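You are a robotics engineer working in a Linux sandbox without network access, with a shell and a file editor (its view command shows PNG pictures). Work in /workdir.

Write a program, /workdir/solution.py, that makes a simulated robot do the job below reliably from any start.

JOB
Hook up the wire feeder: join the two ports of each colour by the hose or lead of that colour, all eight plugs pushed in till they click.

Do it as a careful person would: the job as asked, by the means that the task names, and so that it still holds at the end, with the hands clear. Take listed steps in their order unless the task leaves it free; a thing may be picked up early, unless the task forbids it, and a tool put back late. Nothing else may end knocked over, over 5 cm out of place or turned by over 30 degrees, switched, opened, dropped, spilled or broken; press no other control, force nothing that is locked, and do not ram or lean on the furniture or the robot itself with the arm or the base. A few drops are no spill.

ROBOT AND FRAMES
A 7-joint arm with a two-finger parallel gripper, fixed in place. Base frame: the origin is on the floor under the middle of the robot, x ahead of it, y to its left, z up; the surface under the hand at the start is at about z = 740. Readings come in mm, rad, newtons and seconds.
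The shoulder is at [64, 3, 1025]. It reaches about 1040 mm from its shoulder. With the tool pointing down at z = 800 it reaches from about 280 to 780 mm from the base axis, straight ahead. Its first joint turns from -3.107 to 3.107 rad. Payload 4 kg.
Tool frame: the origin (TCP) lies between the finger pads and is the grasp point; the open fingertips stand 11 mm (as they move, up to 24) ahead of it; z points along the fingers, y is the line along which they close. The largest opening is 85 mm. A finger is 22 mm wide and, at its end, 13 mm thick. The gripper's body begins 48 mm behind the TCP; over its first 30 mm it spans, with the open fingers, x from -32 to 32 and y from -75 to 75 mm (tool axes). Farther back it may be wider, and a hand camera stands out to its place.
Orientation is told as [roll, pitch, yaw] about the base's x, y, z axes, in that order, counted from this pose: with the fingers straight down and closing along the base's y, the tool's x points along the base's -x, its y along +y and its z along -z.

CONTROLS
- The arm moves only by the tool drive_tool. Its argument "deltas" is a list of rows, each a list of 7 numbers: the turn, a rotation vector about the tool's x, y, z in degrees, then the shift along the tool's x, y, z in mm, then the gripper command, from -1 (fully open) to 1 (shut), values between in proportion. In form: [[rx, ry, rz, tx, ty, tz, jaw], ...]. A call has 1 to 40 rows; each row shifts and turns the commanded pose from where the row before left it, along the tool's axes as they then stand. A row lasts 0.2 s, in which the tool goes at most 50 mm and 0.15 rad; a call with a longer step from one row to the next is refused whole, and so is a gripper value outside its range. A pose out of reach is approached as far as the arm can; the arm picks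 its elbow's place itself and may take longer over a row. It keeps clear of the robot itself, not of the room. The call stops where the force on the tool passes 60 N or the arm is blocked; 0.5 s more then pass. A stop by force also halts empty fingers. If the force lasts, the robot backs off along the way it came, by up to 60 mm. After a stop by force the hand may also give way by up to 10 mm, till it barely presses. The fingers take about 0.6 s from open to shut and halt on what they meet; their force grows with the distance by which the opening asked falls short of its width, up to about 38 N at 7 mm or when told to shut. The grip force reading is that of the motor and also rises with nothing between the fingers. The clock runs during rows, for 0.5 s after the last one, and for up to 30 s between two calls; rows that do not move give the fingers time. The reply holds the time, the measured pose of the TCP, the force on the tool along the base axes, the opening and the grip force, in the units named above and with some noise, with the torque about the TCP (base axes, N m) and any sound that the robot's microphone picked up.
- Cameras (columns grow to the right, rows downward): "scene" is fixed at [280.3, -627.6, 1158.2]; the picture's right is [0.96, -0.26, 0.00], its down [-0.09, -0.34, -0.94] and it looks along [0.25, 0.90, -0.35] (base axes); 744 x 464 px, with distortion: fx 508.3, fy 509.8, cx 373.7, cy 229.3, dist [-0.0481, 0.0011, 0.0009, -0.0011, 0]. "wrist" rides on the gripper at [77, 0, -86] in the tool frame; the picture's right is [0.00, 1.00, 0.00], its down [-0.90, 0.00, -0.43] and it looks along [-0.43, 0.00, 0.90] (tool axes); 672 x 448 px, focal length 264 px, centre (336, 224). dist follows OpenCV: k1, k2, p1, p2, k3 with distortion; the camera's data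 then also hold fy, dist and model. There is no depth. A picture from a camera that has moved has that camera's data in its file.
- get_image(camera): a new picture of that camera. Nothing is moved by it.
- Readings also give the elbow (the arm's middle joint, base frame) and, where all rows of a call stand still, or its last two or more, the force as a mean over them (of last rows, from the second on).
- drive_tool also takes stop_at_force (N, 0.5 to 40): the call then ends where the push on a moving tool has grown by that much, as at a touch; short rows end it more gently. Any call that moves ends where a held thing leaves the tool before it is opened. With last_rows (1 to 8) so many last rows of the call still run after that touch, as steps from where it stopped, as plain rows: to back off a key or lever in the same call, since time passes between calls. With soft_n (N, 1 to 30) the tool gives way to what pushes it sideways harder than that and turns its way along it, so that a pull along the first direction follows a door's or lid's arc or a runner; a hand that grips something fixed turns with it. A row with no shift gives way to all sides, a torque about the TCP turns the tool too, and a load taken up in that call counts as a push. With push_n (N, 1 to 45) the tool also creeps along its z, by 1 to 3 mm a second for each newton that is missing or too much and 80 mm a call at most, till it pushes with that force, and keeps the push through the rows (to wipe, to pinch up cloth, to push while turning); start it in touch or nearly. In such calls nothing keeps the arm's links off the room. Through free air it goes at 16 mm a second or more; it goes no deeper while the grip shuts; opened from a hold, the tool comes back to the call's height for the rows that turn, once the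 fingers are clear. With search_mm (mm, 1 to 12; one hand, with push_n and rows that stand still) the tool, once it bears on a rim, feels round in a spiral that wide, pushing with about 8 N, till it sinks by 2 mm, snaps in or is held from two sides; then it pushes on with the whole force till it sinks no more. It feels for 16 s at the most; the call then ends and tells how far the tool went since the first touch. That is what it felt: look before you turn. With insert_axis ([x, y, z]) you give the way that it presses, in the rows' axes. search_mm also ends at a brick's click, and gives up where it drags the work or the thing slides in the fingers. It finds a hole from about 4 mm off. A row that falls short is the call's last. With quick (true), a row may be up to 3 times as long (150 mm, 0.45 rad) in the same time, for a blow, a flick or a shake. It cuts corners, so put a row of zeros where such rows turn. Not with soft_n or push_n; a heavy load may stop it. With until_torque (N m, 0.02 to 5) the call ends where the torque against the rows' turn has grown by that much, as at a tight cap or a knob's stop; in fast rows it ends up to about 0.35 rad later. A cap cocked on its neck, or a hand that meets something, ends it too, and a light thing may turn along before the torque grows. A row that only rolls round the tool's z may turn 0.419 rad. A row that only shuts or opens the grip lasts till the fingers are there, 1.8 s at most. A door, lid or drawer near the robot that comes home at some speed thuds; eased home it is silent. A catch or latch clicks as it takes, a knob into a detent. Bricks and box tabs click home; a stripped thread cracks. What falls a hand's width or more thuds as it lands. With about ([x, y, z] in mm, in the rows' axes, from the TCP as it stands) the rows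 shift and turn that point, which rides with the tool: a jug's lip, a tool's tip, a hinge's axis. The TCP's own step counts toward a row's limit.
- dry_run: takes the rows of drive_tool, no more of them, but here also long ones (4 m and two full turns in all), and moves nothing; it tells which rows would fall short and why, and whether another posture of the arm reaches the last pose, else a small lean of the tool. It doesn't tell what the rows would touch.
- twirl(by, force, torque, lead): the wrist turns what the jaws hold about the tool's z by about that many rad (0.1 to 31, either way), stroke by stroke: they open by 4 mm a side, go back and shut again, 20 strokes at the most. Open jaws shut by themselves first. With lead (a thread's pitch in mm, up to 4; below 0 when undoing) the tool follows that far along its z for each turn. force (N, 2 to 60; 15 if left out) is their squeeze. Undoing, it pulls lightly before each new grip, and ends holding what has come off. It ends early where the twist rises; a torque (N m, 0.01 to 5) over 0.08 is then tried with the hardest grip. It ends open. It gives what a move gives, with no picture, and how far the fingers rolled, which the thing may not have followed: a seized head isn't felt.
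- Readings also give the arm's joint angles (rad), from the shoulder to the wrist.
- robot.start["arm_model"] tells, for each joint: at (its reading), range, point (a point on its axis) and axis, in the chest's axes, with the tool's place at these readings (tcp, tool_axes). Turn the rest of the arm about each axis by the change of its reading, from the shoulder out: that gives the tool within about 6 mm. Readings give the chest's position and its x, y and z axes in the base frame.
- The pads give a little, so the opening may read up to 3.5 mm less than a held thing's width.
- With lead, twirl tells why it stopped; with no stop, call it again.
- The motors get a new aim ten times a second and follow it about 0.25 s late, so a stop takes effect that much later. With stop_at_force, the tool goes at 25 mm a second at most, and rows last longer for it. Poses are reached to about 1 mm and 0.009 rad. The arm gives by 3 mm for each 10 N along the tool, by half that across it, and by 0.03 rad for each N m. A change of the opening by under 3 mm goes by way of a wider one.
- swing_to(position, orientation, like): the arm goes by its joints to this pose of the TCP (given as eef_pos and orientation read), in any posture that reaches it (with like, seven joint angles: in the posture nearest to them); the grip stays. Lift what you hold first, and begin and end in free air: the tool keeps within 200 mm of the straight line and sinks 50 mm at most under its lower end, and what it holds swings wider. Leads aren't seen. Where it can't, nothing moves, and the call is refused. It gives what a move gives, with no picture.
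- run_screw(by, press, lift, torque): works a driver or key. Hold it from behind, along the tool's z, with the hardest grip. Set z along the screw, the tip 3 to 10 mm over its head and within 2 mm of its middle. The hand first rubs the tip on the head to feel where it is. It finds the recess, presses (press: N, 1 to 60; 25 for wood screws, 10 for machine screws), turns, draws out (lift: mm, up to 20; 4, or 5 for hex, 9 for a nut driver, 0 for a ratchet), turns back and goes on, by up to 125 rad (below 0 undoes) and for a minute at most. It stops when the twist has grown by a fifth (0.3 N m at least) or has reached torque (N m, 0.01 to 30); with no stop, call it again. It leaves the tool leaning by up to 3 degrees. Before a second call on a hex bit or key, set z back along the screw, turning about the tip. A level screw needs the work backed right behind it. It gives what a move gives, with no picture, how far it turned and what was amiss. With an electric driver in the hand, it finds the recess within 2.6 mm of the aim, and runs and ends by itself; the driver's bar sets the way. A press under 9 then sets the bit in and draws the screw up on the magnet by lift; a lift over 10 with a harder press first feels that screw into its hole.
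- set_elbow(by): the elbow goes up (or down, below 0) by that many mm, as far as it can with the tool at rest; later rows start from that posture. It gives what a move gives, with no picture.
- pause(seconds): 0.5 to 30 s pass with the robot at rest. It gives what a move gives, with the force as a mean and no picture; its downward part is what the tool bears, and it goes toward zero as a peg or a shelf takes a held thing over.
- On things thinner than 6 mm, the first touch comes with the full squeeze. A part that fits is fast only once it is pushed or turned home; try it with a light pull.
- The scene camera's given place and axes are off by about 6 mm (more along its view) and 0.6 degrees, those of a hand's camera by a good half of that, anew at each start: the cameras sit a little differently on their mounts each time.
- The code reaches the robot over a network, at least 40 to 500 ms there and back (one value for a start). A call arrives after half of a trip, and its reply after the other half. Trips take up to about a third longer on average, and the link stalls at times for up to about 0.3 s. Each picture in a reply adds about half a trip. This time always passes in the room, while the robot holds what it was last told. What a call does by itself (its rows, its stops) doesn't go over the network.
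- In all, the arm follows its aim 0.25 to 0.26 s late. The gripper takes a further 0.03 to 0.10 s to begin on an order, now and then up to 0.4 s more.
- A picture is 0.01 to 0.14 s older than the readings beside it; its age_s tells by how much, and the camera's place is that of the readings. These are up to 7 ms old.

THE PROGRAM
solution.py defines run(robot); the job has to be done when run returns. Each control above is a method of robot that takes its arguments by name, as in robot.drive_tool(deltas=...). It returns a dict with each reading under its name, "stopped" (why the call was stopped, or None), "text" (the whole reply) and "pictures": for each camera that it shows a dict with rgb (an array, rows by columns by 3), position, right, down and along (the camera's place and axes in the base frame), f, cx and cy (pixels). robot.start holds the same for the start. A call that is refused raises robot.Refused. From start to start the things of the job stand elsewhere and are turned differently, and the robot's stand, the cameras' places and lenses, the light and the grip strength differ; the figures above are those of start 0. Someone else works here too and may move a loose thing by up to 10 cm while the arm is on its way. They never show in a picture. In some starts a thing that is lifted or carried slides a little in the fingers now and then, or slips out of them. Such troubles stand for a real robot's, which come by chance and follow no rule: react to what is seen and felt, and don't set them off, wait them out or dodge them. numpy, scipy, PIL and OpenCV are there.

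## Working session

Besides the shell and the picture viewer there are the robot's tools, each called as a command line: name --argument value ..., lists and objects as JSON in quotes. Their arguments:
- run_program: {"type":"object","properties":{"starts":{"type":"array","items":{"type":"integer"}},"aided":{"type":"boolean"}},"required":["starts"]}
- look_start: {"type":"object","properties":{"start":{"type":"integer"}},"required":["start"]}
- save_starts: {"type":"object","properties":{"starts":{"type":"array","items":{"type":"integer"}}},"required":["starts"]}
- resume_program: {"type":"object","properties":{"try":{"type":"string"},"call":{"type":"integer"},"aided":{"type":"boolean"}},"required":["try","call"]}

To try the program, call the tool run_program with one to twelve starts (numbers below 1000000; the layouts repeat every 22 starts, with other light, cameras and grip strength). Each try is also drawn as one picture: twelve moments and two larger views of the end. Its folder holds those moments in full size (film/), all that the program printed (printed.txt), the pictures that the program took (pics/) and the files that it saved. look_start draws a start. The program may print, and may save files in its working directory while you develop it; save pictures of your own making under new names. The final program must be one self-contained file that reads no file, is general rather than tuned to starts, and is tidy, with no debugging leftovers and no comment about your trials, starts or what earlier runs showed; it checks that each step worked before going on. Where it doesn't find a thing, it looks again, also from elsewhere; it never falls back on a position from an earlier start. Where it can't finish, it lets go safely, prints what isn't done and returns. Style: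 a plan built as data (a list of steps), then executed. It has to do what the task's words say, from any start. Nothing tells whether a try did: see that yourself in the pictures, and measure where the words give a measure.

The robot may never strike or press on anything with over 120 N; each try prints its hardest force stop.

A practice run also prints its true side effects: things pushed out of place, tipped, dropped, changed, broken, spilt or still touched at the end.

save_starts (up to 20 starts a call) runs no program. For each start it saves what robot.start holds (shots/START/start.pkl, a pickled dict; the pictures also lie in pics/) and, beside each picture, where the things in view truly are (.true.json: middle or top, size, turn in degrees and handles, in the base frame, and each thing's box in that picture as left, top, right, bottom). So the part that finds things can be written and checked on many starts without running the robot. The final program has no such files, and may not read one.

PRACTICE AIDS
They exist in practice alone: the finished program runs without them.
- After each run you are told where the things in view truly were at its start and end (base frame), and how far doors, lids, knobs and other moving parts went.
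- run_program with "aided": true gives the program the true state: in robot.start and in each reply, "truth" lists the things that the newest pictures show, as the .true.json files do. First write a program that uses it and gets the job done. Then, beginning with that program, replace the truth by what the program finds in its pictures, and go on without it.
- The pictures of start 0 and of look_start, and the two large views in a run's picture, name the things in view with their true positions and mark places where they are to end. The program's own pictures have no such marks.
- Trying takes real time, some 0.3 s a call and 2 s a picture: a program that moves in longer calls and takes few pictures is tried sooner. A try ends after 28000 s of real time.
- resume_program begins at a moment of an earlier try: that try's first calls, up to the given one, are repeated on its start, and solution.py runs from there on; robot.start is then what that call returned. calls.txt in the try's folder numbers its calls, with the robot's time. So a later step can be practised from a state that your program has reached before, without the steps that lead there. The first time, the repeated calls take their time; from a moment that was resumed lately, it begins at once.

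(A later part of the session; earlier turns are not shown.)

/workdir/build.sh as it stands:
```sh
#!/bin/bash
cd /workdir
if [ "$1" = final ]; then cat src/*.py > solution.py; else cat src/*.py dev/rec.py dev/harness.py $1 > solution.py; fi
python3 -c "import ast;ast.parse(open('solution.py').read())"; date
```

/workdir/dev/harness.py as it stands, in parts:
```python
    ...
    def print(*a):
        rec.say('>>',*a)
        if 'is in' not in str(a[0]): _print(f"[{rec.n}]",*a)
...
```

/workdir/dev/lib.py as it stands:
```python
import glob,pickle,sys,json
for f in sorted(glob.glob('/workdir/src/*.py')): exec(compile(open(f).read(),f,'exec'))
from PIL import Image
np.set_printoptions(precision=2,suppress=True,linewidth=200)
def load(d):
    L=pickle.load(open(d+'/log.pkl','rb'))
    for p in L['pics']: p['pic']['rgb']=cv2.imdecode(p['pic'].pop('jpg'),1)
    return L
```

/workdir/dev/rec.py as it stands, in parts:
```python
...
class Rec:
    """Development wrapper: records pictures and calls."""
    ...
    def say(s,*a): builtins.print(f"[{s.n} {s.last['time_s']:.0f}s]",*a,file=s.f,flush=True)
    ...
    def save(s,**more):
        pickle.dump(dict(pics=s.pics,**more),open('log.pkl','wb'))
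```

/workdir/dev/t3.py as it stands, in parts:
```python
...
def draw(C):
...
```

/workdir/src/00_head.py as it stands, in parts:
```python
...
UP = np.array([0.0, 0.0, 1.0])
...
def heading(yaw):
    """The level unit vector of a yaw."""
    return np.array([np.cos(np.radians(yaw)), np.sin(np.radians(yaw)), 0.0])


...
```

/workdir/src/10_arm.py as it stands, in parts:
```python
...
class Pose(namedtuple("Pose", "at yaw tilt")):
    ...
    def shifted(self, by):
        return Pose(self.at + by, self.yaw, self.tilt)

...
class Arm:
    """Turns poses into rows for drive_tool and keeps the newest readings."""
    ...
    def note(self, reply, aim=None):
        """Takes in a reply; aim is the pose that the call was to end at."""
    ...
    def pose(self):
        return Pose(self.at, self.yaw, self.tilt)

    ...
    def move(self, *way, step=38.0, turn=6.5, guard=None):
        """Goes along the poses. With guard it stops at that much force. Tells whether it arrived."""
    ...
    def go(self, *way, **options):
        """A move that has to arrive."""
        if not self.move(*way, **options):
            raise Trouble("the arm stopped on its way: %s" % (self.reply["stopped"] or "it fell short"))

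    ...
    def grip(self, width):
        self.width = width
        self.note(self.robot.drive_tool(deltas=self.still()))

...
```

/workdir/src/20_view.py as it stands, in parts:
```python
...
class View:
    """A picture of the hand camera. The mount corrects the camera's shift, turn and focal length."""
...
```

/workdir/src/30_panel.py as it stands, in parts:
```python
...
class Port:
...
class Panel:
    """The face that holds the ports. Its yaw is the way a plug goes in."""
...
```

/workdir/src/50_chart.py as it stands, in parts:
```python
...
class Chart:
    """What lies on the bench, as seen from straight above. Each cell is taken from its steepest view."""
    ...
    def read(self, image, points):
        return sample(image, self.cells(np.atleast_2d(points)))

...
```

```bash
cd /workdir && cat dev/t3.py | head -60; awk '($1>=28 && $1<=62)' runs/015_start21/log.txt | grep -v pict | cut -c1-150 | sed -n '6,26p'; grep -n "yellow" runs/015_start21/log.txt | head -20 | cut -c1-200
```

```text
exec(open('dev/lib.py').read())
import time
def draw(C):
    im=np.zeros(C.inland.shape+(3,),np.uint8); im[C.inland>0]=(90,80,60)
    for c,rgb in zip(COLOURS,[(255,60,60),(60,220,60),(80,120,255),(255,240,0)]):
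        im[C.layers[c]]=rgb
        for p in C.plugs[c]:
            a,b=C.cells(np.array([p.at,p.at+34*heading(p.yaw)])).round().astype(int); cv2.line(im,tuple(a.tolist()),tuple(b.tolist()),(255,255,255),1)
        for p in C.spots(c):
            a=C.cells(p.at).round().astype(int); cv2.circle(im,tuple(a.tolist()),1,(255,0,255),-1)
    return im[::-1]
def truth_plugs(T):
    r=[]
    for t in T or []:
        if 'plug' in t['name']:
            p=Plug(t['name'].split()[0],np.array(t['centre'],float),t['yaw']+90,t['tilt']-90); r.append(p.changed(np.array([-4.5,0,0,0,0])))
    return r
def err(p,T):
    T=[t for t in T if t.colour==p.colour]
    if not T: return None
    t=min(T,key=lambda t:distance(t.at,p.at)); return np.r_[(p.at-t.at)@t.axes,wrap(p.yaw-t.yaw),p.pitch-t.pitch]
if __name__=='__main__':
  ims=[]
  for d in ['runs/010_start6','runs/010_start21']:
    L=load(d); V=[View(p['pic'],np.zeros(7),p['reading']['opening']) for p in L['pics']]
    P,m,e=calibrate(V[:8],row_of([r for v in V[:8] for r in find_rings(v)]))
    for v in V: v.remount(m)
    t=time.time(); C=Chart(P,V[8:]); print(time.time()-t); ims.append(draw(C))
    T=[q for p in L['pics'] for q in truth_plugs(p['truth'])]
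    for c in COLOURS:
        for p in C.plugs[c]:
            vs=[v for v in V[1:8] if v.clear(v.project(p.at+30*grid([-1,1],[-1,1],[0]))).all() and distance(v.at,p.at)<230]
            f=fit_plug(vs,p,np.array([5,5,3,10,8])) if vs else None
            print(c,err(p,T),len(vs),f and (err(f[0],T),round(f[1],2)))
  Image.fromarray(np.vstack(ims)).save('v/m.png')
   34 67.5 drive 6 stop_at_force=4 p[457.3, 344.6, 774.0] o[0.1, -20.1, 44.8] F[0.1, 0.7, -0.1] w0.3 q7=-1.021 
   35 69.8 drive 11 stop_at_force=2.5 p[457.0, 345.0, 766.2] o[0.1, -20.1, 44.8] F[-0.2, 1.1, 0.4] w0.3 q7=-1.059 stopped in row 8: the force on the t
   36 71.0 drive 2  p[457.4, 344.9, 767.3] o[0.1, -20.1, 44.7] F[0.4, -0.2, -0.3] w0.3 q7=-1.054 
   37 74.5 drive 14 stop_at_force=15.0 p[415.0, 303.0, 766.9] o[-0.3, -20.3, 44.9] F[-0.1, -0.4, 0.4] w0.3 q7=-1.684 
   38 75.9 drive 2  p[424.5, 311.7, 776.4] o[0.2, -20.2, 44.8] F[0.1, 0.8, 0.3] w0.3 q7=-1.696 
   39 77.5 drive 4  p[423.8, 311.1, 840.4] o[0.1, -20.2, 44.7] F[0.2, 0.0, 0.4] w0.3 q7=-2.115 
   40 78.8 drive 3  p[411.2, 298.5, 873.7] o[0.2, -20.2, 44.8] F[0.5, 0.1, -0.3] w0.3 q7=-2.227 
   41 80.9 drive 6  p[274.6, 384.0, 963.9] o[-0.4, 8.0, 45.0] F[0.2, -0.4, -0.4] w84.7 q7=-2.913 
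   43 83.3 drive 6  p[409.6, 253.0, 965.1] o[-0.2, 8.0, 45.1] F[-0.6, 0.6, -0.2] w84.7 q7=-2.524 
   45 86.0 drive 7  p[539.6, 115.7, 965.5] o[0.1, 8.1, 45.1] F[0.7, 0.4, -0.4] w84.7 q7=-2.197 
   47 88.8 drive 7  p[676.6, -19.6, 964.2] o[-0.1, 8.0, 45.0] F[0.3, 0.1, -0.4] w84.7 q7=-2.086 
   49 94.4 drive 15  p[377.2, 379.2, 820.9] o[0.1, -20.0, 44.7] F[-0.7, -0.5, 0.4] w0.0 q7=-2.231 
   50 95.8 drive 3  p[387.7, 390.5, 797.4] o[0.0, -19.9, 45.2] F[-0.7, -0.5, 0.1] w0.0 q7=-2.168 
   51 96.9 drive 2  p[387.6, 389.4, 798.9] o[0.0, -19.9, 45.2] F[0.4, -0.5, 0.8] w0.0 q7=-2.166 
   52 98.1 drive 2  p[386.7, 389.4, 798.9] o[0.0, -19.9, 44.7] F[-0.5, 0.0, 0.0] w0.0 q7=-2.18 
   53 100.0 drive 6 stop_at_force=4 p[386.3, 389.6, 774.3] o[0.0, -19.9, 44.7] F[0.2, 0.1, -0.4] w0.0 q7=-2.056 
   54 102.4 drive 11 stop_at_force=2.5 p[386.6, 389.4, 766.2] o[0.0, -19.9, 44.7] F[0.5, -0.8, 1.2] w0.0 q7=-2.009 stopped in row 8: the force on the 
   55 103.5 drive 2  p[386.8, 389.6, 767.3] o[0.0, -19.9, 44.7] F[-0.3, 0.7, -0.6] w0.0 q7=-2.012 
   56 107.1 drive 14 stop_at_force=15.0 p[344.5, 346.9, 767.1] o[0.1, -20.0, 45.1] F[0.8, 0.0, 0.4] w0.0 q7=-1.47 
   57 108.2 drive 2  p[353.2, 355.4, 776.1] o[0.1, -20.0, 45.1] F[0.4, -0.3, -1.1] w0.0 q7=-1.653 
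   58 110.1 drive 4  p[352.9, 354.9, 840.0] o[-0.3, -20.4, 45.3] F[0.6, 0.6, 0.1] w0.0 q7=-2.271 
503:[379 675s] >> yellow lead: shift
504:[379 675s] shift ('yellow', (-115, 233, 764.8), 100, '->', (-87, 162, 764.8), 100)
528:[400 715s] >> connect: there is no place to take hold of the yellow lead
538:[408 725s] >> connect: there is no place to take hold of the yellow lead
548:[416 735s] >> connect: there is no place to take hold of the yellow lead
558:[424 745s] >> connect: there is no place to take hold of the yellow lead
568:[432 754s] >> connect: there is no place to take hold of the yellow lead
578:[440 764s] >> connect: there is no place to take hold of the yellow lead
588:[448 774s] >> connect: there is no place to take hold of the yellow lead
598:[456 784s] >> connect: there is no place to take hold of the yellow lead
834:[626 1076s] >> connect: there is no place to take hold of the yellow lead
844:[634 1086s] >> connect: there is no place to take hold of the yellow lead
854:[642 1096s] >> connect: there is no place to take hold of the yellow lead
864:[650 1106s] >> connect: there is no place to take hold of the yellow lead
874:[658 1116s] >> connect: there is no place to take hold of the yellow lead
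884:[666 1126s] >> connect: there is no place to take hold of the yellow lead
894:[674 1136s] >> connect: there is no place to take hold of the yellow lead
904:[682 1148s] >> connect: there is no place to take hold of the yellow lead
906:[683 1151s] >> Not done: no plug in these ports: yellow, green, yellow, blue, red, red.
```

```bash
cd /workdir && cat > dev/charts.py <<'E'
# usage: charts.py run_dir i j k ... : draws the surveys
exec(open('dev/t3.py').read().split("if __name__")[0])
d=sys.argv[1]; L=load(d); P=Panel(L['yaw'],[Port(c,a) for c,a in L['ports']])
ims=[]; print([(i,L['pics'][n-1]['n']) for i,(n,t) in enumerate(L['charts'])])
for i in map(int,sys.argv[2:]):
    n,tk=L['charts'][i]
    for p,t in zip(P.ports,tk): p.taken=t
    C=Chart(P,[View(p['pic'],L['mount'],p['reading']['opening']) for p in L['pics'][n-4:n]])
    im=np.ascontiguousarray(draw(C)[20:,100:-20]); cv2.putText(im,f"{i} call {L['pics'][n-1]['n']}",(5,15),0,.5,(255,255,255)); ims.append(im)
while len(ims)%2: ims.append(0*ims[0])
if ims: Image.fromarray(np.vstack([np.hstack(ims[i:i+2]) for i in range(0,len(ims),2)])).save('v/m.png')
E
python3 dev/charts.py runs/015_start21; sed -n 503,527p runs/015_start21/log.txt | cut -c1-140 | grep -v pict
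```

```text
[(0, 28), (1, 48), (2, 67), (3, 85), (4, 108), (5, 117), (6, 126), (7, 135), (8, 144), (9, 153), (10, 162), (11, 171), (12, 194), (13, 203), (14, 231), (15, 242), (16, 253), (17, 264), (18, 275), (19, 288), (20, 301), (21, 331), (22, 344), (23, 357), (24, 368), (25, 379), (26, 400), (27, 408), (28, 416), (29, 424), (30, 432), (31, 440), (32, 448), (33, 456), (34, 464), (35, 473), (36, 482), (37, 491), (38, 500), (39, 509), (40, 518), (41, 527), (42, 536), (43, 549), (44, 562), (45, 573), (46, 584), (47, 593), (48, 604), (49, 615), (50, 626), (51, 634), (52, 642), (53, 650), (54, 658), (55, 666), (56, 674), (57, 682)]
[379 675s] >> yellow lead: shift
[379 675s] shift ('yellow', (-115, 233, 764.8), 100, '->', (-87, 162, 764.8), 100)
   380 681.0 drive 17  p[448.1, 73.4, 820.9] o[0.3, -11.8, 145.1] F[0.3, 0.0, -0.2] w22.1 q7=0.03 
   382 682.9 drive 2  p[448.2, 70.9, 796.8] o[0.0, -12.2, 145.1] F[-0.3, -0.3, -0.1] w22.1 q7=0.079 
   383 684.1 drive 2  p[448.5, 72.4, 796.9] o[0.0, -12.1, 145.2] F[-0.2, -0.9, -0.4] w22.1 q7=0.075 
   384 686.0 drive 6 stop_at_force=4 p[449.8, 72.9, 773.5] o[0.0, -12.2, 145.2] F[0.1, 0.8, 0.3] w22.1 q7=0.103 
   385 688.2 drive 11 stop_at_force=2.5 p[449.2, 72.8, 765.8] o[0.0, -12.2, 145.2] F[1.0, 0.5, 1.2] w22.1 q7=0.113 stopped in row 7: the for
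[385 688s] come_down -> 1.0
   386 690.0 drive 1  p[449.4, 73.6, 766.0] o[0.0, -12.2, 145.2] F[-0.4, 0.0, 0.2] w5.5 q7=0.112 
   387 696.5 drive 29 stop_at_force=15.0 p[480.3, 140.9, 775.6] o[0.0, -11.8, 145.3] F[-1.0, -0.7, 0.1] w5.5 q7=-0.091 
   388 697.7 drive 2 stop_at_force=15.0 p[480.4, 141.0, 775.9] o[0.0, -11.8, 145.3] F[0.1, -0.4, 0.6] w5.5 q7=-0.091 
   389 699.3 drive 5 stop_at_force=3 p[481.5, 140.0, 766.1] o[0.0, -11.9, 145.3] F[-0.8, 0.5, 1.4] w5.5 q7=-0.08 stopped in row 5: the force
   390 700.5 drive 1  p[481.3, 139.8, 765.9] o[0.0, -11.9, 145.3] F[-0.1, -0.2, 0.9] w28.4 q7=-0.08 
   391 702.0 drive 4  p[483.0, 139.6, 840.2] o[0.0, -11.9, 145.3] F[-0.5, 0.2, -0.1] w28.4 q7=-0.173 
   392 703.2 drive 2  p[480.6, 139.3, 875.3] o[0.0, -11.8, 145.3] F[-0.7, 0.5, -0.8] w28.4 q7=-0.218 
   393 707.4 drive 17  p[676.1, -17.5, 964.5] o[0.3, 8.0, 44.8] F[0.4, -0.4, -0.2] w84.8 q7=-1.979 heard: thud, thud
   395 709.8 drive 6  p[542.4, 115.9, 962.7] o[-0.2, 8.1, 45.2] F[-0.8, -0.2, 0.6] w84.8 q7=-1.95 
   397 712.2 drive 6  p[407.7, 248.3, 963.0] o[-0.2, 8.1, 45.1] F[0.4, 0.5, -0.2] w84.8 q7=-2.176 
   399 714.8 drive 7  p[273.4, 386.1, 964.6] o[-0.3, 8.1, 45.1] F[-0.1, 0.9, -0.1] w84.8 q7=-2.559 
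[400 715s] survey -> r[(353, 111, -102)] g[(-299, 184, -96)] b[(-3, 246, -114)] y[]
```

```bash
cd /workdir && python3 dev/charts.py runs/015_start21 0 1 2 3 12 14 21 25 >/dev/null
```

```text
(no output)
```

View /workdir/v/m.png

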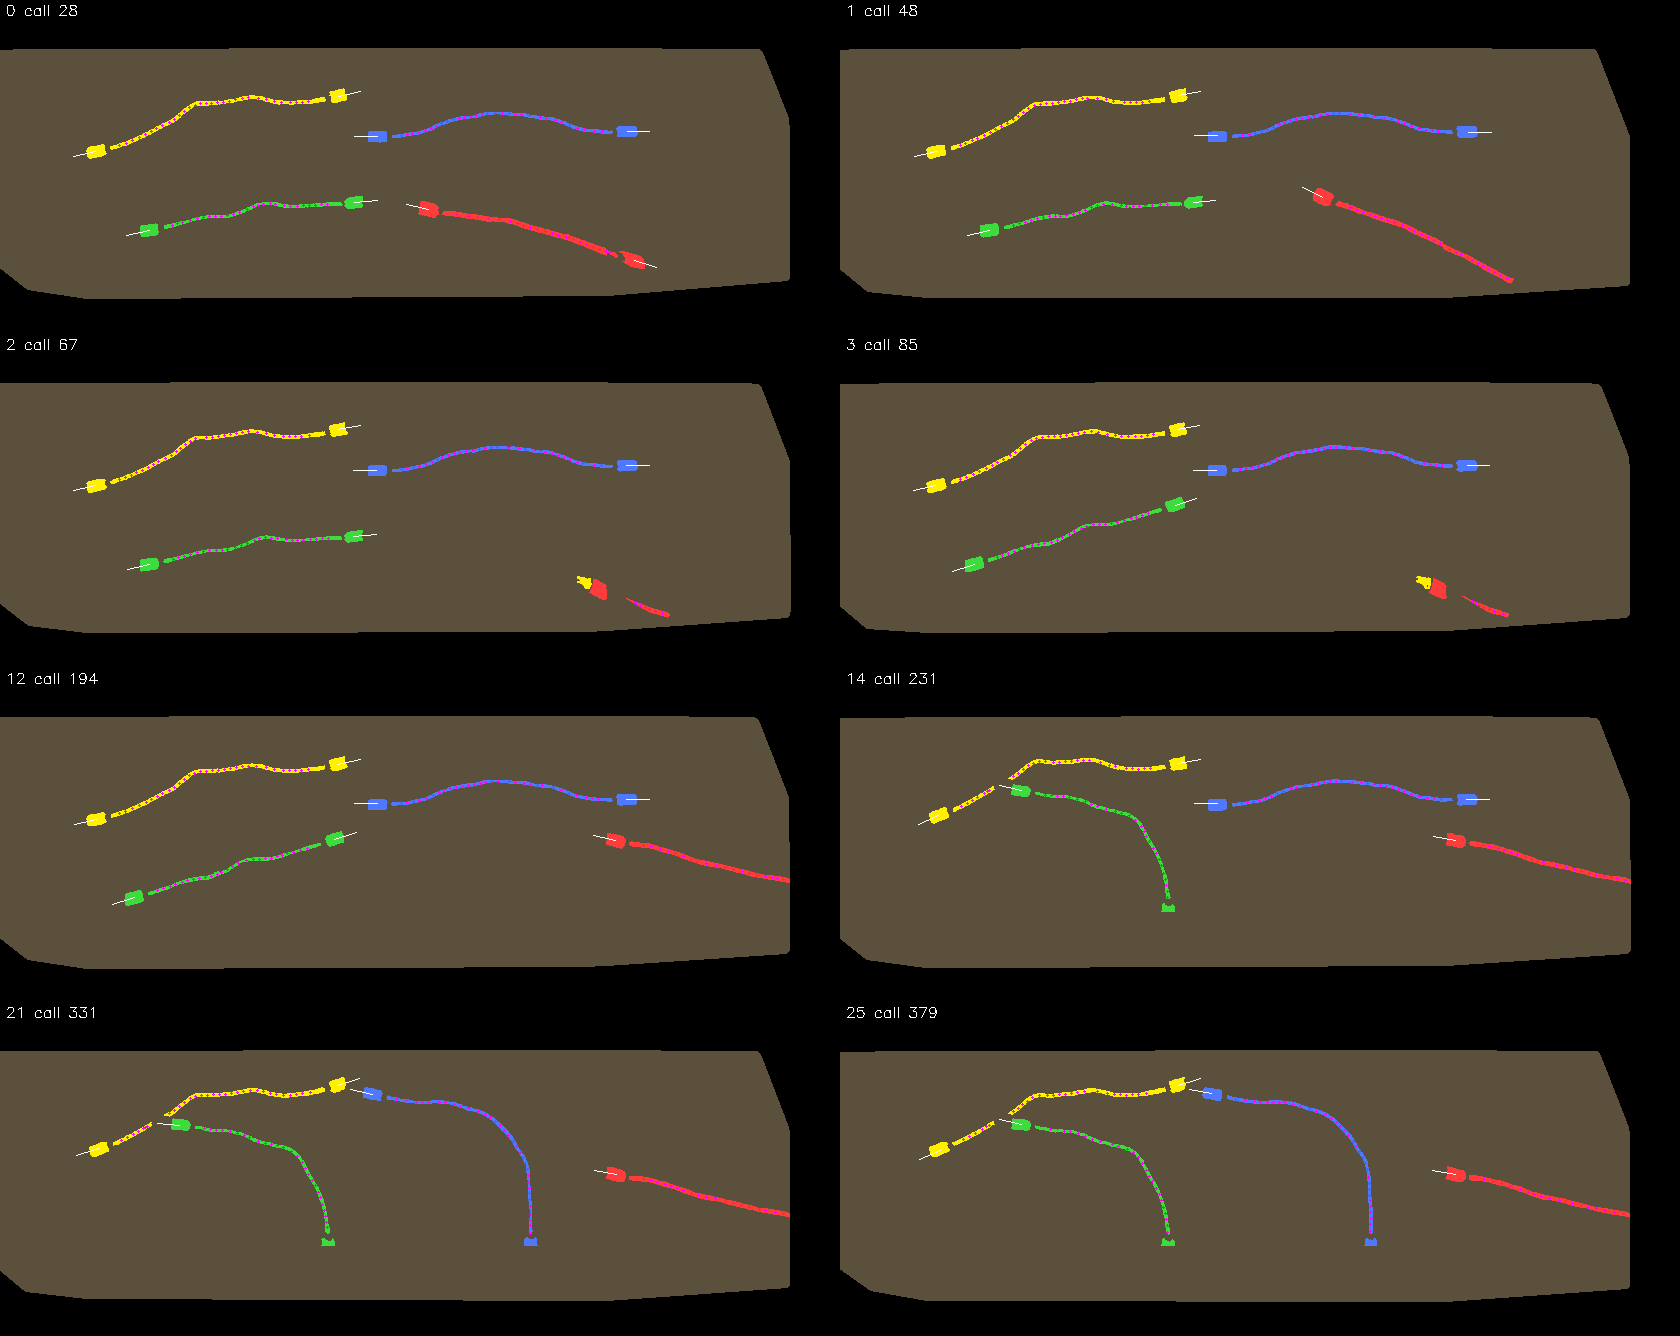

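```bash
cd /workdir && cat dev/mo.py; cat > dev/e11.py <<'E'

def run(robot):
    np.set_printoptions(precision=1,suppress=True,linewidth=200)
    rec=Rec(robot); arm=Arm(rec); arm.width=0.0
    def snap():
        rec.get_image(camera='wrist')
        rec.say([(t['name'][:9],t['centre'],t.get('yaw'),t.get('tilt')) for t in rec.truth if t['name'].startswith('red') and 'plug' in t['name']])
    snap()
    p=arm.pose
    for k in range(1,5):
        arm.move(p.shifted(-15*k*heading(44.9)),step=5,guard=15); snap()
    for k in range(3):
        arm.note(rec.pause(seconds=1)); snap()
    rec.save()
E
./build.sh dev/e11.py
```

```text
import sys,numpy as np,cv2
from PIL import Image
# mo.py out cols scale files...
out=sys.argv[1]; cols=int(sys.argv[2]); sc=float(sys.argv[3]); ims=[]
for f in sys.argv[4:]:
    im=np.array(Image.open(f).convert('RGB')); im=cv2.resize(im,(int(672*sc),int(448*sc)),interpolation=cv2.INTER_AREA if sc<1 else cv2.INTER_CUBIC)
    cv2.putText(im,f.split('/')[-1][:-4],(5,18),0,.55,(255,0,255),2); ims.append(im)
while len(ims)%cols: ims.append(ims[0]*0)
Image.fromarray(np.vstack([np.hstack(ims[i:i+cols]) for i in range(0,len(ims),cols)])).save(out)
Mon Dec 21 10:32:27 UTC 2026
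```

resume_program --try "015_start21" --call 55 --aided true

```text
start 21: the program ran to its end; ended at 118 s after 15 calls; force stops 0; side effects: none; picture: runs/016_start21/film.png
truly, at the start (base frame, mm): red water hose middle [358.0, 461.0, 744.0]; red hose plug middle [278.0, 602.0, 749.0], turned 31.0 degrees; red hose plug middle [446.0, 324.0, 749.0], turned -149.0 degrees; blue water hose middle [273.0, 317.0, 744.0]; blue hose plug middle [146.0, 462.0, 749.0], turned 46.0 degrees; blue hose plug middle [423.0, 195.0, 749.0], turned -134.0 degrees; green gas hose middle [633.0, 147.0, 744.0]; green hose plug middle [506.0, 249.0, 749.0], turned 53.0 degrees; green hose plug middle [765.0, 52.0, 749.0], turned -127.0 degrees; yellow control lead middle [566.0, 2.0, 744.0]; yellow plug middle [411.0, 118.0, 749.0], turned 58.0 degrees; yellow plug middle [737.0, -86.0, 749.0], turned -122.0 degrees
truly, at the end (base frame, mm): red water hose middle [255.0, 703.0, 744.0]; red hose plug middle [312.0, 551.0, 749.0], turned -162.0 degrees; blue water hose middle [273.0, 317.0, 744.0]; blue hose plug middle [146.0, 462.0, 749.0], turned 46.0 degrees; blue hose plug middle [423.0, 195.0, 749.0], turned -134.0 degrees; green gas hose middle [633.0, 147.0, 744.0]; green hose plug middle [506.0, 249.0, 749.0], turned 53.0 degrees; green hose plug middle [765.0, 52.0, 749.0], turned -127.0 degrees; yellow control lead middle [566.0, 2.0, 744.0]; yellow plug middle [411.0, 118.0, 749.0], turned 58.0 degrees; yellow plug middle [737.0, -86.0, 749.0], turned -122.0 degrees
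```

```bash
cd /workdir; cut -c1-200 runs/016_start21/log.txt | grep -v picture; ls runs/016_start21/pics | head -30 | tr '\n' ' '; python3 dev/mo.py v/m.png 3 0.75 $(ls runs/016_start21/pics/*wrist.png | tail -8 | head -6)
```

```text
[1 103s] [('red hose ', [206.0, 851.0, 749.0], 20.0, 90), ('red hose ', [314.0, 544.0, 749.0], -162.0, 90)]
   2 105.2 drive 4 stop_at_force=15 p[377.0, 378.7, 767.4] o[0.0, -20.0, 44.9] F[0.1, -0.8, -0.8] w0.0 q7=-1.491 
[3 105s] [('red hose ', [204.0, 858.0, 749.0], 20.0, 90), ('red hose ', [312.0, 551.0, 749.0], -162.0, 90)]
   4 107.3 drive 5 stop_at_force=15 p[365.6, 368.5, 766.5] o[0.0, -20.0, 44.9] F[-0.5, -0.2, 0.0] w0.0 q7=-1.63 
[5 107s] [('red hose ', [204.0, 858.0, 749.0], 20.0, 90), ('red hose ', [312.0, 551.0, 749.0], -162.0, 90)]
   6 109.3 drive 4 stop_at_force=15 p[355.6, 357.4, 767.7] o[0.0, -20.0, 44.9] F[0.1, -0.3, 0.0] w0.0 q7=-1.758 
[7 109s] [('red hose ', [204.0, 858.0, 749.0], 20.0, 90), ('red hose ', [312.0, 551.0, 749.0], -162.0, 90)]
   8 111.4 drive 5 stop_at_force=15 p[344.3, 347.7, 766.5] o[0.0, -20.0, 44.9] F[-0.4, 0.6, -0.9] w0.0 q7=-1.881 
[9 111s] [('red hose ', [204.0, 858.0, 749.0], 20.0, 90), ('red hose ', [312.0, 551.0, 749.0], -162.0, 90)]
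   10 113.6 pause 0 seconds=1 p[344.4, 347.8, 766.5] o[0.0, -20.0, 44.9] F[0.3, 0.1, 0.8] w0.0 q7=-1.88 
[11 114s] [('red hose ', [204.0, 858.0, 749.0], 20.0, 90), ('red hose ', [312.0, 551.0, 749.0], -162.0, 90)]
   12 115.7 pause 0 seconds=1 p[344.4, 347.8, 766.5] o[0.0, -20.0, 44.9] F[-0.3, -0.6, -0.2] w0.0 q7=-1.88 
[13 116s] [('red hose ', [204.0, 858.0, 749.0], 20.0, 90), ('red hose ', [312.0, 551.0, 749.0], -162.0, 90)]
   14 117.9 pause 0 seconds=1 p[344.4, 347.8, 766.5] o[0.0, -20.0, 44.9] F[0.5, 0.7, -0.3] w0.0 q7=-1.88 
[15 118s] [('red hose ', [204.0, 858.0, 749.0], 20.0, 90), ('red hose ', [312.0, 551.0, 749.0], -162.0, 90)]
071_wrist.json 071_wrist.png 074_wrist.json 074_wrist.png 076_wrist.json 076_wrist.png 078_wrist.json 078_wrist.png 081_wrist.json 081_wrist.png 083_wrist.json 083_wrist.png 085_wrist.json 085_wrist.png 088_wrist.json 088_wrist.png 
```

View /workdir/v/m.png

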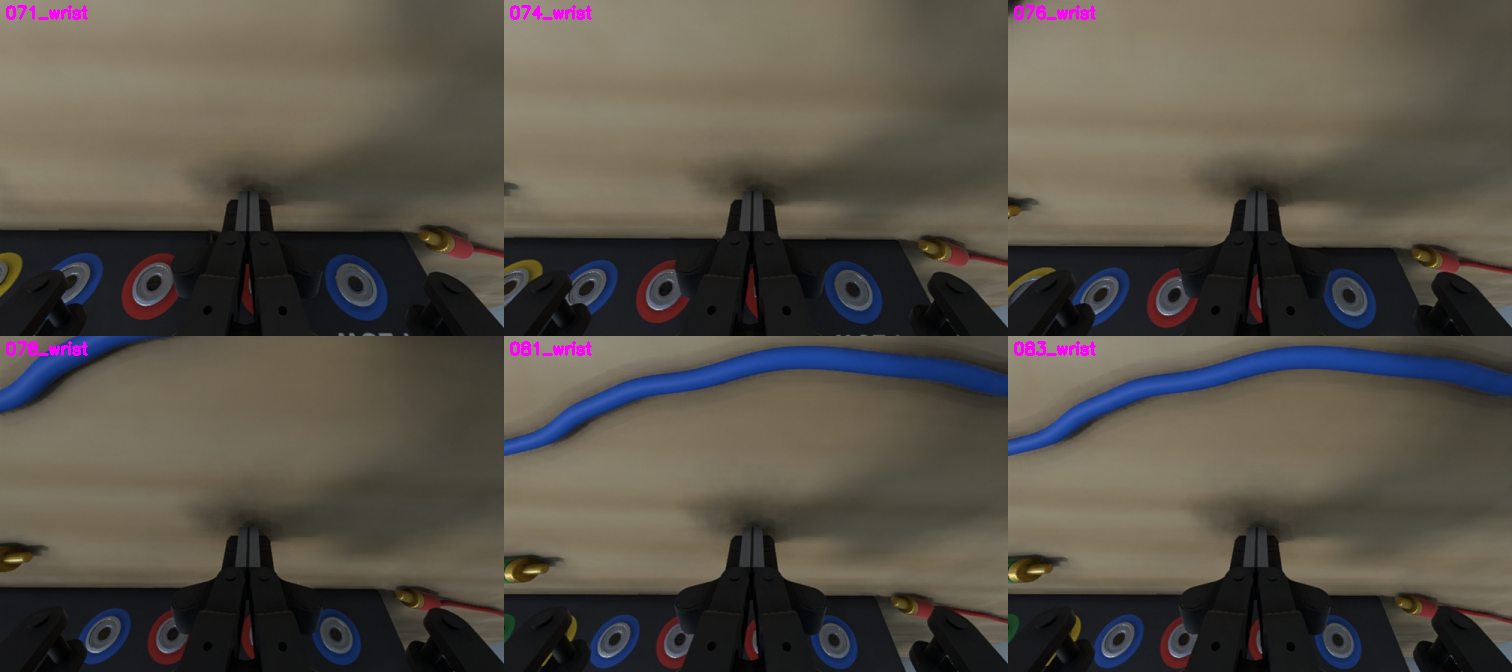

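```bash
cd /workdir && cat > dev/e11.py <<'E'

def run(robot):
    np.set_printoptions(precision=1,suppress=True,linewidth=200)
    rec=Rec(robot); arm=Arm(rec); arm.width=0.0
    first=robot.start['time_s']<200
    col='red' if first else 'yellow'
    def snap(cam='wrist'):
        rec.get_image(camera=cam)
        rec.say([(t['name'][:9],t['centre'],t.get('yaw'),t.get('tilt')) for t in rec.truth if t['name'].startswith(col) and 'plug' in t['name']])
    snap()
    p=arm.pose
    if first:
        for k in range(1,4):
            arm.move(p.shifted(-20*k*heading(44.9)),step=5,guard=15); snap()
        arm.go(arm.pose.shifted(12*heading(45)+10*UP)); snap()
        arm.go(arm.pose.shifted(70*UP)); snap()
        for k in range(3):
            arm.note(rec.pause(seconds=1)); snap()
    else:
        snap('scene'); arm.grip(28); snap('scene'); snap()
        arm.move(p.shifted(74*UP),step=25); snap('scene'); snap()
        for k in range(3):
            arm.note(rec.pause(seconds=0.5)); snap('scene')
    rec.save()
E
./build.sh dev/e11.py
```

```text
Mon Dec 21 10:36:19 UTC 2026
```

resume_program --try "015_start21" --call 36 --aided true

```text
start 21: the program ran to its end; ended at 87 s after 17 calls; force stops 0; side effects: none; picture: runs/017_start21/film.png
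truly, at the start (base frame, mm): red water hose middle [358.0, 461.0, 744.0]; red hose plug middle [278.0, 602.0, 749.0], turned 31.0 degrees; red hose plug middle [446.0, 324.0, 749.0], turned -149.0 degrees; blue water hose middle [273.0, 317.0, 744.0]; blue hose plug middle [146.0, 462.0, 749.0], turned 46.0 degrees; blue hose plug middle [423.0, 195.0, 749.0], turned -134.0 degrees; green gas hose middle [633.0, 147.0, 744.0]; green hose plug middle [506.0, 249.0, 749.0], turned 53.0 degrees; green hose plug middle [765.0, 52.0, 749.0], turned -127.0 degrees; yellow control lead middle [566.0, 2.0, 744.0]; yellow plug middle [411.0, 118.0, 749.0], turned 58.0 degrees; yellow plug middle [737.0, -86.0, 749.0], turned -122.0 degrees
truly, at the end (base frame, mm): red water hose middle [295.0, 572.0, 744.0]; red hose plug middle [235.0, 724.0, 749.0], turned 24.0 degrees; red hose plug middle [362.0, 424.0, 749.0], turned -158.0 degrees; blue water hose middle [273.0, 317.0, 744.0]; blue hose plug middle [146.0, 462.0, 749.0], turned 46.0 degrees; blue hose plug middle [423.0, 195.0, 749.0], turned -134.0 degrees; green gas hose middle [633.0, 147.0, 744.0]; green hose plug middle [506.0, 249.0, 749.0], turned 53.0 degrees; green hose plug middle [765.0, 52.0, 749.0], turned -127.0 degrees; yellow control lead middle [566.0, 2.0, 744.0]; yellow plug middle [411.0, 118.0, 749.0], turned 58.0 degrees; yellow plug middle [737.0, -86.0, 749.0], turned -122.0 degrees
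```

resume_program --try "015_start21" --call 389 --aided true

```text
start 21: the program crashed; ended at 657 s after 6 calls; force stops 1, the hardest at 60 N; side effects: none; picture: runs/018_start21/film.png
truly, at the start (base frame, mm): red water hose middle [358.0, 461.0, 744.0]; red hose plug middle [278.0, 602.0, 749.0], turned 31.0 degrees; red hose plug middle [446.0, 324.0, 749.0], turned -149.0 degrees; blue water hose middle [273.0, 317.0, 744.0]; blue hose plug middle [146.0, 462.0, 749.0], turned 46.0 degrees; blue hose plug middle [423.0, 195.0, 749.0], turned -134.0 degrees; green gas hose middle [633.0, 147.0, 744.0]; green hose plug middle [506.0, 249.0, 749.0], turned 53.0 degrees; green hose plug middle [765.0, 52.0, 749.0], turned -127.0 degrees; yellow control lead middle [566.0, 2.0, 744.0]; yellow plug middle [411.0, 118.0, 749.0], turned 58.0 degrees; yellow plug middle [737.0, -86.0, 749.0], turned -122.0 degrees
truly, at the end (base frame, mm): red water hose middle [128.0, 621.0, 745.0]; red hose plug middle [52.0, 763.0, 732.0], turned 46.0 degrees; red hose plug middle [191.0, 471.0, 749.0], turned -161.0 degrees; blue water hose middle [273.0, 317.0, 744.0]; blue hose plug middle [146.0, 462.0, 749.0], turned 46.0 degrees; blue hose plug middle [423.0, 195.0, 749.0], turned -134.0 degrees; green gas hose middle [660.0, 98.0, 744.0]; green hose plug middle [519.0, 179.0, 749.0], turned 62.0 degrees; green hose plug middle [804.0, 21.0, 749.0], turned -119.0 degrees; yellow control lead middle [566.0, 2.0, 744.0]; yellow plug middle [411.0, 118.0, 749.0], turned 58.0 degrees; yellow plug middle [737.0, -86.0, 749.0], turned -122.0 degrees
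Traceback (most recent call last):
  File "solution.py", line 1248, in run
    arm.move(p.shifted(74*UP),step=25); snap('scene'); snap()
    ~~~~~~~~^^^^^^^^^^^^^^^^^^^^^^^^^^
  File "solution.py", line 186, in move
    self.note(self.robot.drive_tool(deltas=self.rows(part) + self.still(), **options), part[-1])
              ~~~~~~~~~~~~~~~~~~~~~^^^^^^^^^^^^^^^^^^^^^^^^^^^^^^^^^^^^^^^^^^^^^^^^^^
  File "solution.py", line 1156, in call
    r=getattr(s.r,name)(**k)
Refused: row 1 steps farther than a row can; nothing moved
```

```bash
cd /workdir; cut -c1-200 runs/017_start21/log.txt | grep -v picture;  python3 dev/mo.py v/m.png 3 0.75 $(ls runs/017_start21/pics/*wrist.png | tail -9 ); cut -c1-200 runs/018_start21/log.txt; tail -8 runs/018_start21/calls.txt; sed -n '100,112p;386,392p' runs/015_start21/calls.txt
```

```text
[1 70s] [('red hose ', [278.0, 602.0, 749.0], 31.0, 90), ('red hose ', [446.0, 324.0, 749.0], -149.0, 90)]
   2 72.4 drive 6 stop_at_force=15 p[443.1, 330.5, 767.5] o[-0.5, -20.1, 45.2] F[-0.5, -0.1, 0.1] w0.0 q7=-1.157 
[3 72s] [('red hose ', [274.0, 613.0, 749.0], 29.0, 90), ('red hose ', [426.0, 326.0, 749.0], -153.0, 90)]
   4 74.6 drive 5 stop_at_force=15 p[428.9, 316.6, 767.0] o[0.0, -20.2, 44.7] F[-0.6, -0.1, 0.5] w0.0 q7=-1.319 
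[5 75s] [('red hose ', [268.0, 628.0, 749.0], 27.0, 90), ('red hose ', [403.0, 332.0, 749.0], -159.0, 90)]
   6 76.7 drive 5 stop_at_force=15 p[414.1, 301.8, 766.8] o[0.0, -20.2, 44.7] F[0.1, -0.7, -0.6] w0.0 q7=-1.632 
[7 77s] [('red hose ', [262.0, 644.0, 749.0], 26.0, 90), ('red hose ', [393.0, 346.0, 749.0], -159.0, 90)]
   8 78.6 drive 2  p[422.8, 309.5, 776.5] o[0.0, -20.2, 44.7] F[0.0, -0.3, -0.5] w0.0 q7=-1.271 
[9 79s] [('red hose ', [257.0, 659.0, 749.0], 24.0, 90), ('red hose ', [387.0, 361.0, 749.0], -157.0, 90)]
   10 80.5 drive 3  p[422.7, 309.6, 847.5] o[0.0, -20.2, 44.7] F[0.0, -0.3, -0.6] w0.0 q7=-0.838 
[11 80s] [('red hose ', [252.0, 673.0, 749.0], 24.0, 90), ('red hose ', [382.0, 375.0, 749.0], -157.0, 90)]
   12 82.6 pause 0 seconds=1 p[422.6, 309.6, 847.3] o[0.0, -20.2, 44.7] F[0.0, 0.4, 0.6] w0.0 q7=-0.838 
[13 83s] [('red hose ', [246.0, 689.0, 749.0], 24.0, 90), ('red hose ', [376.0, 391.0, 749.0], -158.0, 90)]
   14 84.7 pause 0 seconds=1 p[422.6, 309.6, 847.2] o[0.0, -20.2, 44.7] F[-0.8, 0.7, 0.3] w0.0 q7=-0.838 
[15 85s] [('red hose ', [241.0, 705.0, 749.0], 24.0, 90), ('red hose ', [369.0, 406.0, 749.0], -158.0, 90)]
   16 86.9 pause 0 seconds=1 p[422.6, 309.6, 847.2] o[0.0, -20.2, 44.7] F[-0.2, -0.2, 0.5] w0.0 q7=-0.838 
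[17 87s] [('red hose ', [236.0, 722.0, 749.0], 23.0, 90), ('red hose ', [363.0, 423.0, 749.0], -158.0, 90)]
   1 picture 0 wrist
[1 654s] [('yellow pl', [411.0, 118.0, 749.0], 58.0, 90), ('yellow pl', [737.0, -86.0, 749.0], -122.0, 90)]
   2 picture 1 scene
[2 654s] [('yellow pl', [411.0, 118.0, 749.0], 58.0, 90), ('yellow pl', [737.0, -86.0, 749.0], -122.0, 90)]
   3 655.9 drive 1  p[432.5, 127.3, 980.4] o[-33.8, -7.3, 94.9] F[-0.8, -0.3, 0.2] w28.0 q7=1.033 
   4 picture 2 scene
[4 656s] [('yellow pl', [411.0, 118.0, 749.0], 58.0, 90), ('yellow pl', [737.0, -86.0, 749.0], -122.0, 90)]
   5 picture 3 wrist
[5 656s] [('yellow pl', [411.0, 118.0, 749.0], 58.0, 90), ('yellow pl', [737.0, -86.0, 749.0], -122.0, 90)]
387 650.7 s drive_tool
388 651.9 s drive_tool
389 653.6 s drive_tool
390 653.9 s get_image
391 654.3 s get_image
392 655.9 s drive_tool
393 656.1 s get_image
394 656.5 s get_image
100 188.2 s drive_tool
101 191.4 s drive_tool
102 191.7 s get_image
103 193.8 s drive_tool
104 194.1 s get_image
105 196.2 s drive_tool
106 196.4 s get_image
107 198.8 s drive_tool
108 199.0 s get_image
109 204.2 s drive_tool
110 207.3 s drive_tool
111 207.6 s get_image
112 209.7 s drive_tool
386 690.0 s drive_tool
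387 696.5 s drive_tool
388 697.7 s drive_tool
389 699.3 s drive_tool
390 700.5 s drive_tool
391 702.0 s drive_tool
392 703.2 s drive_tool
```

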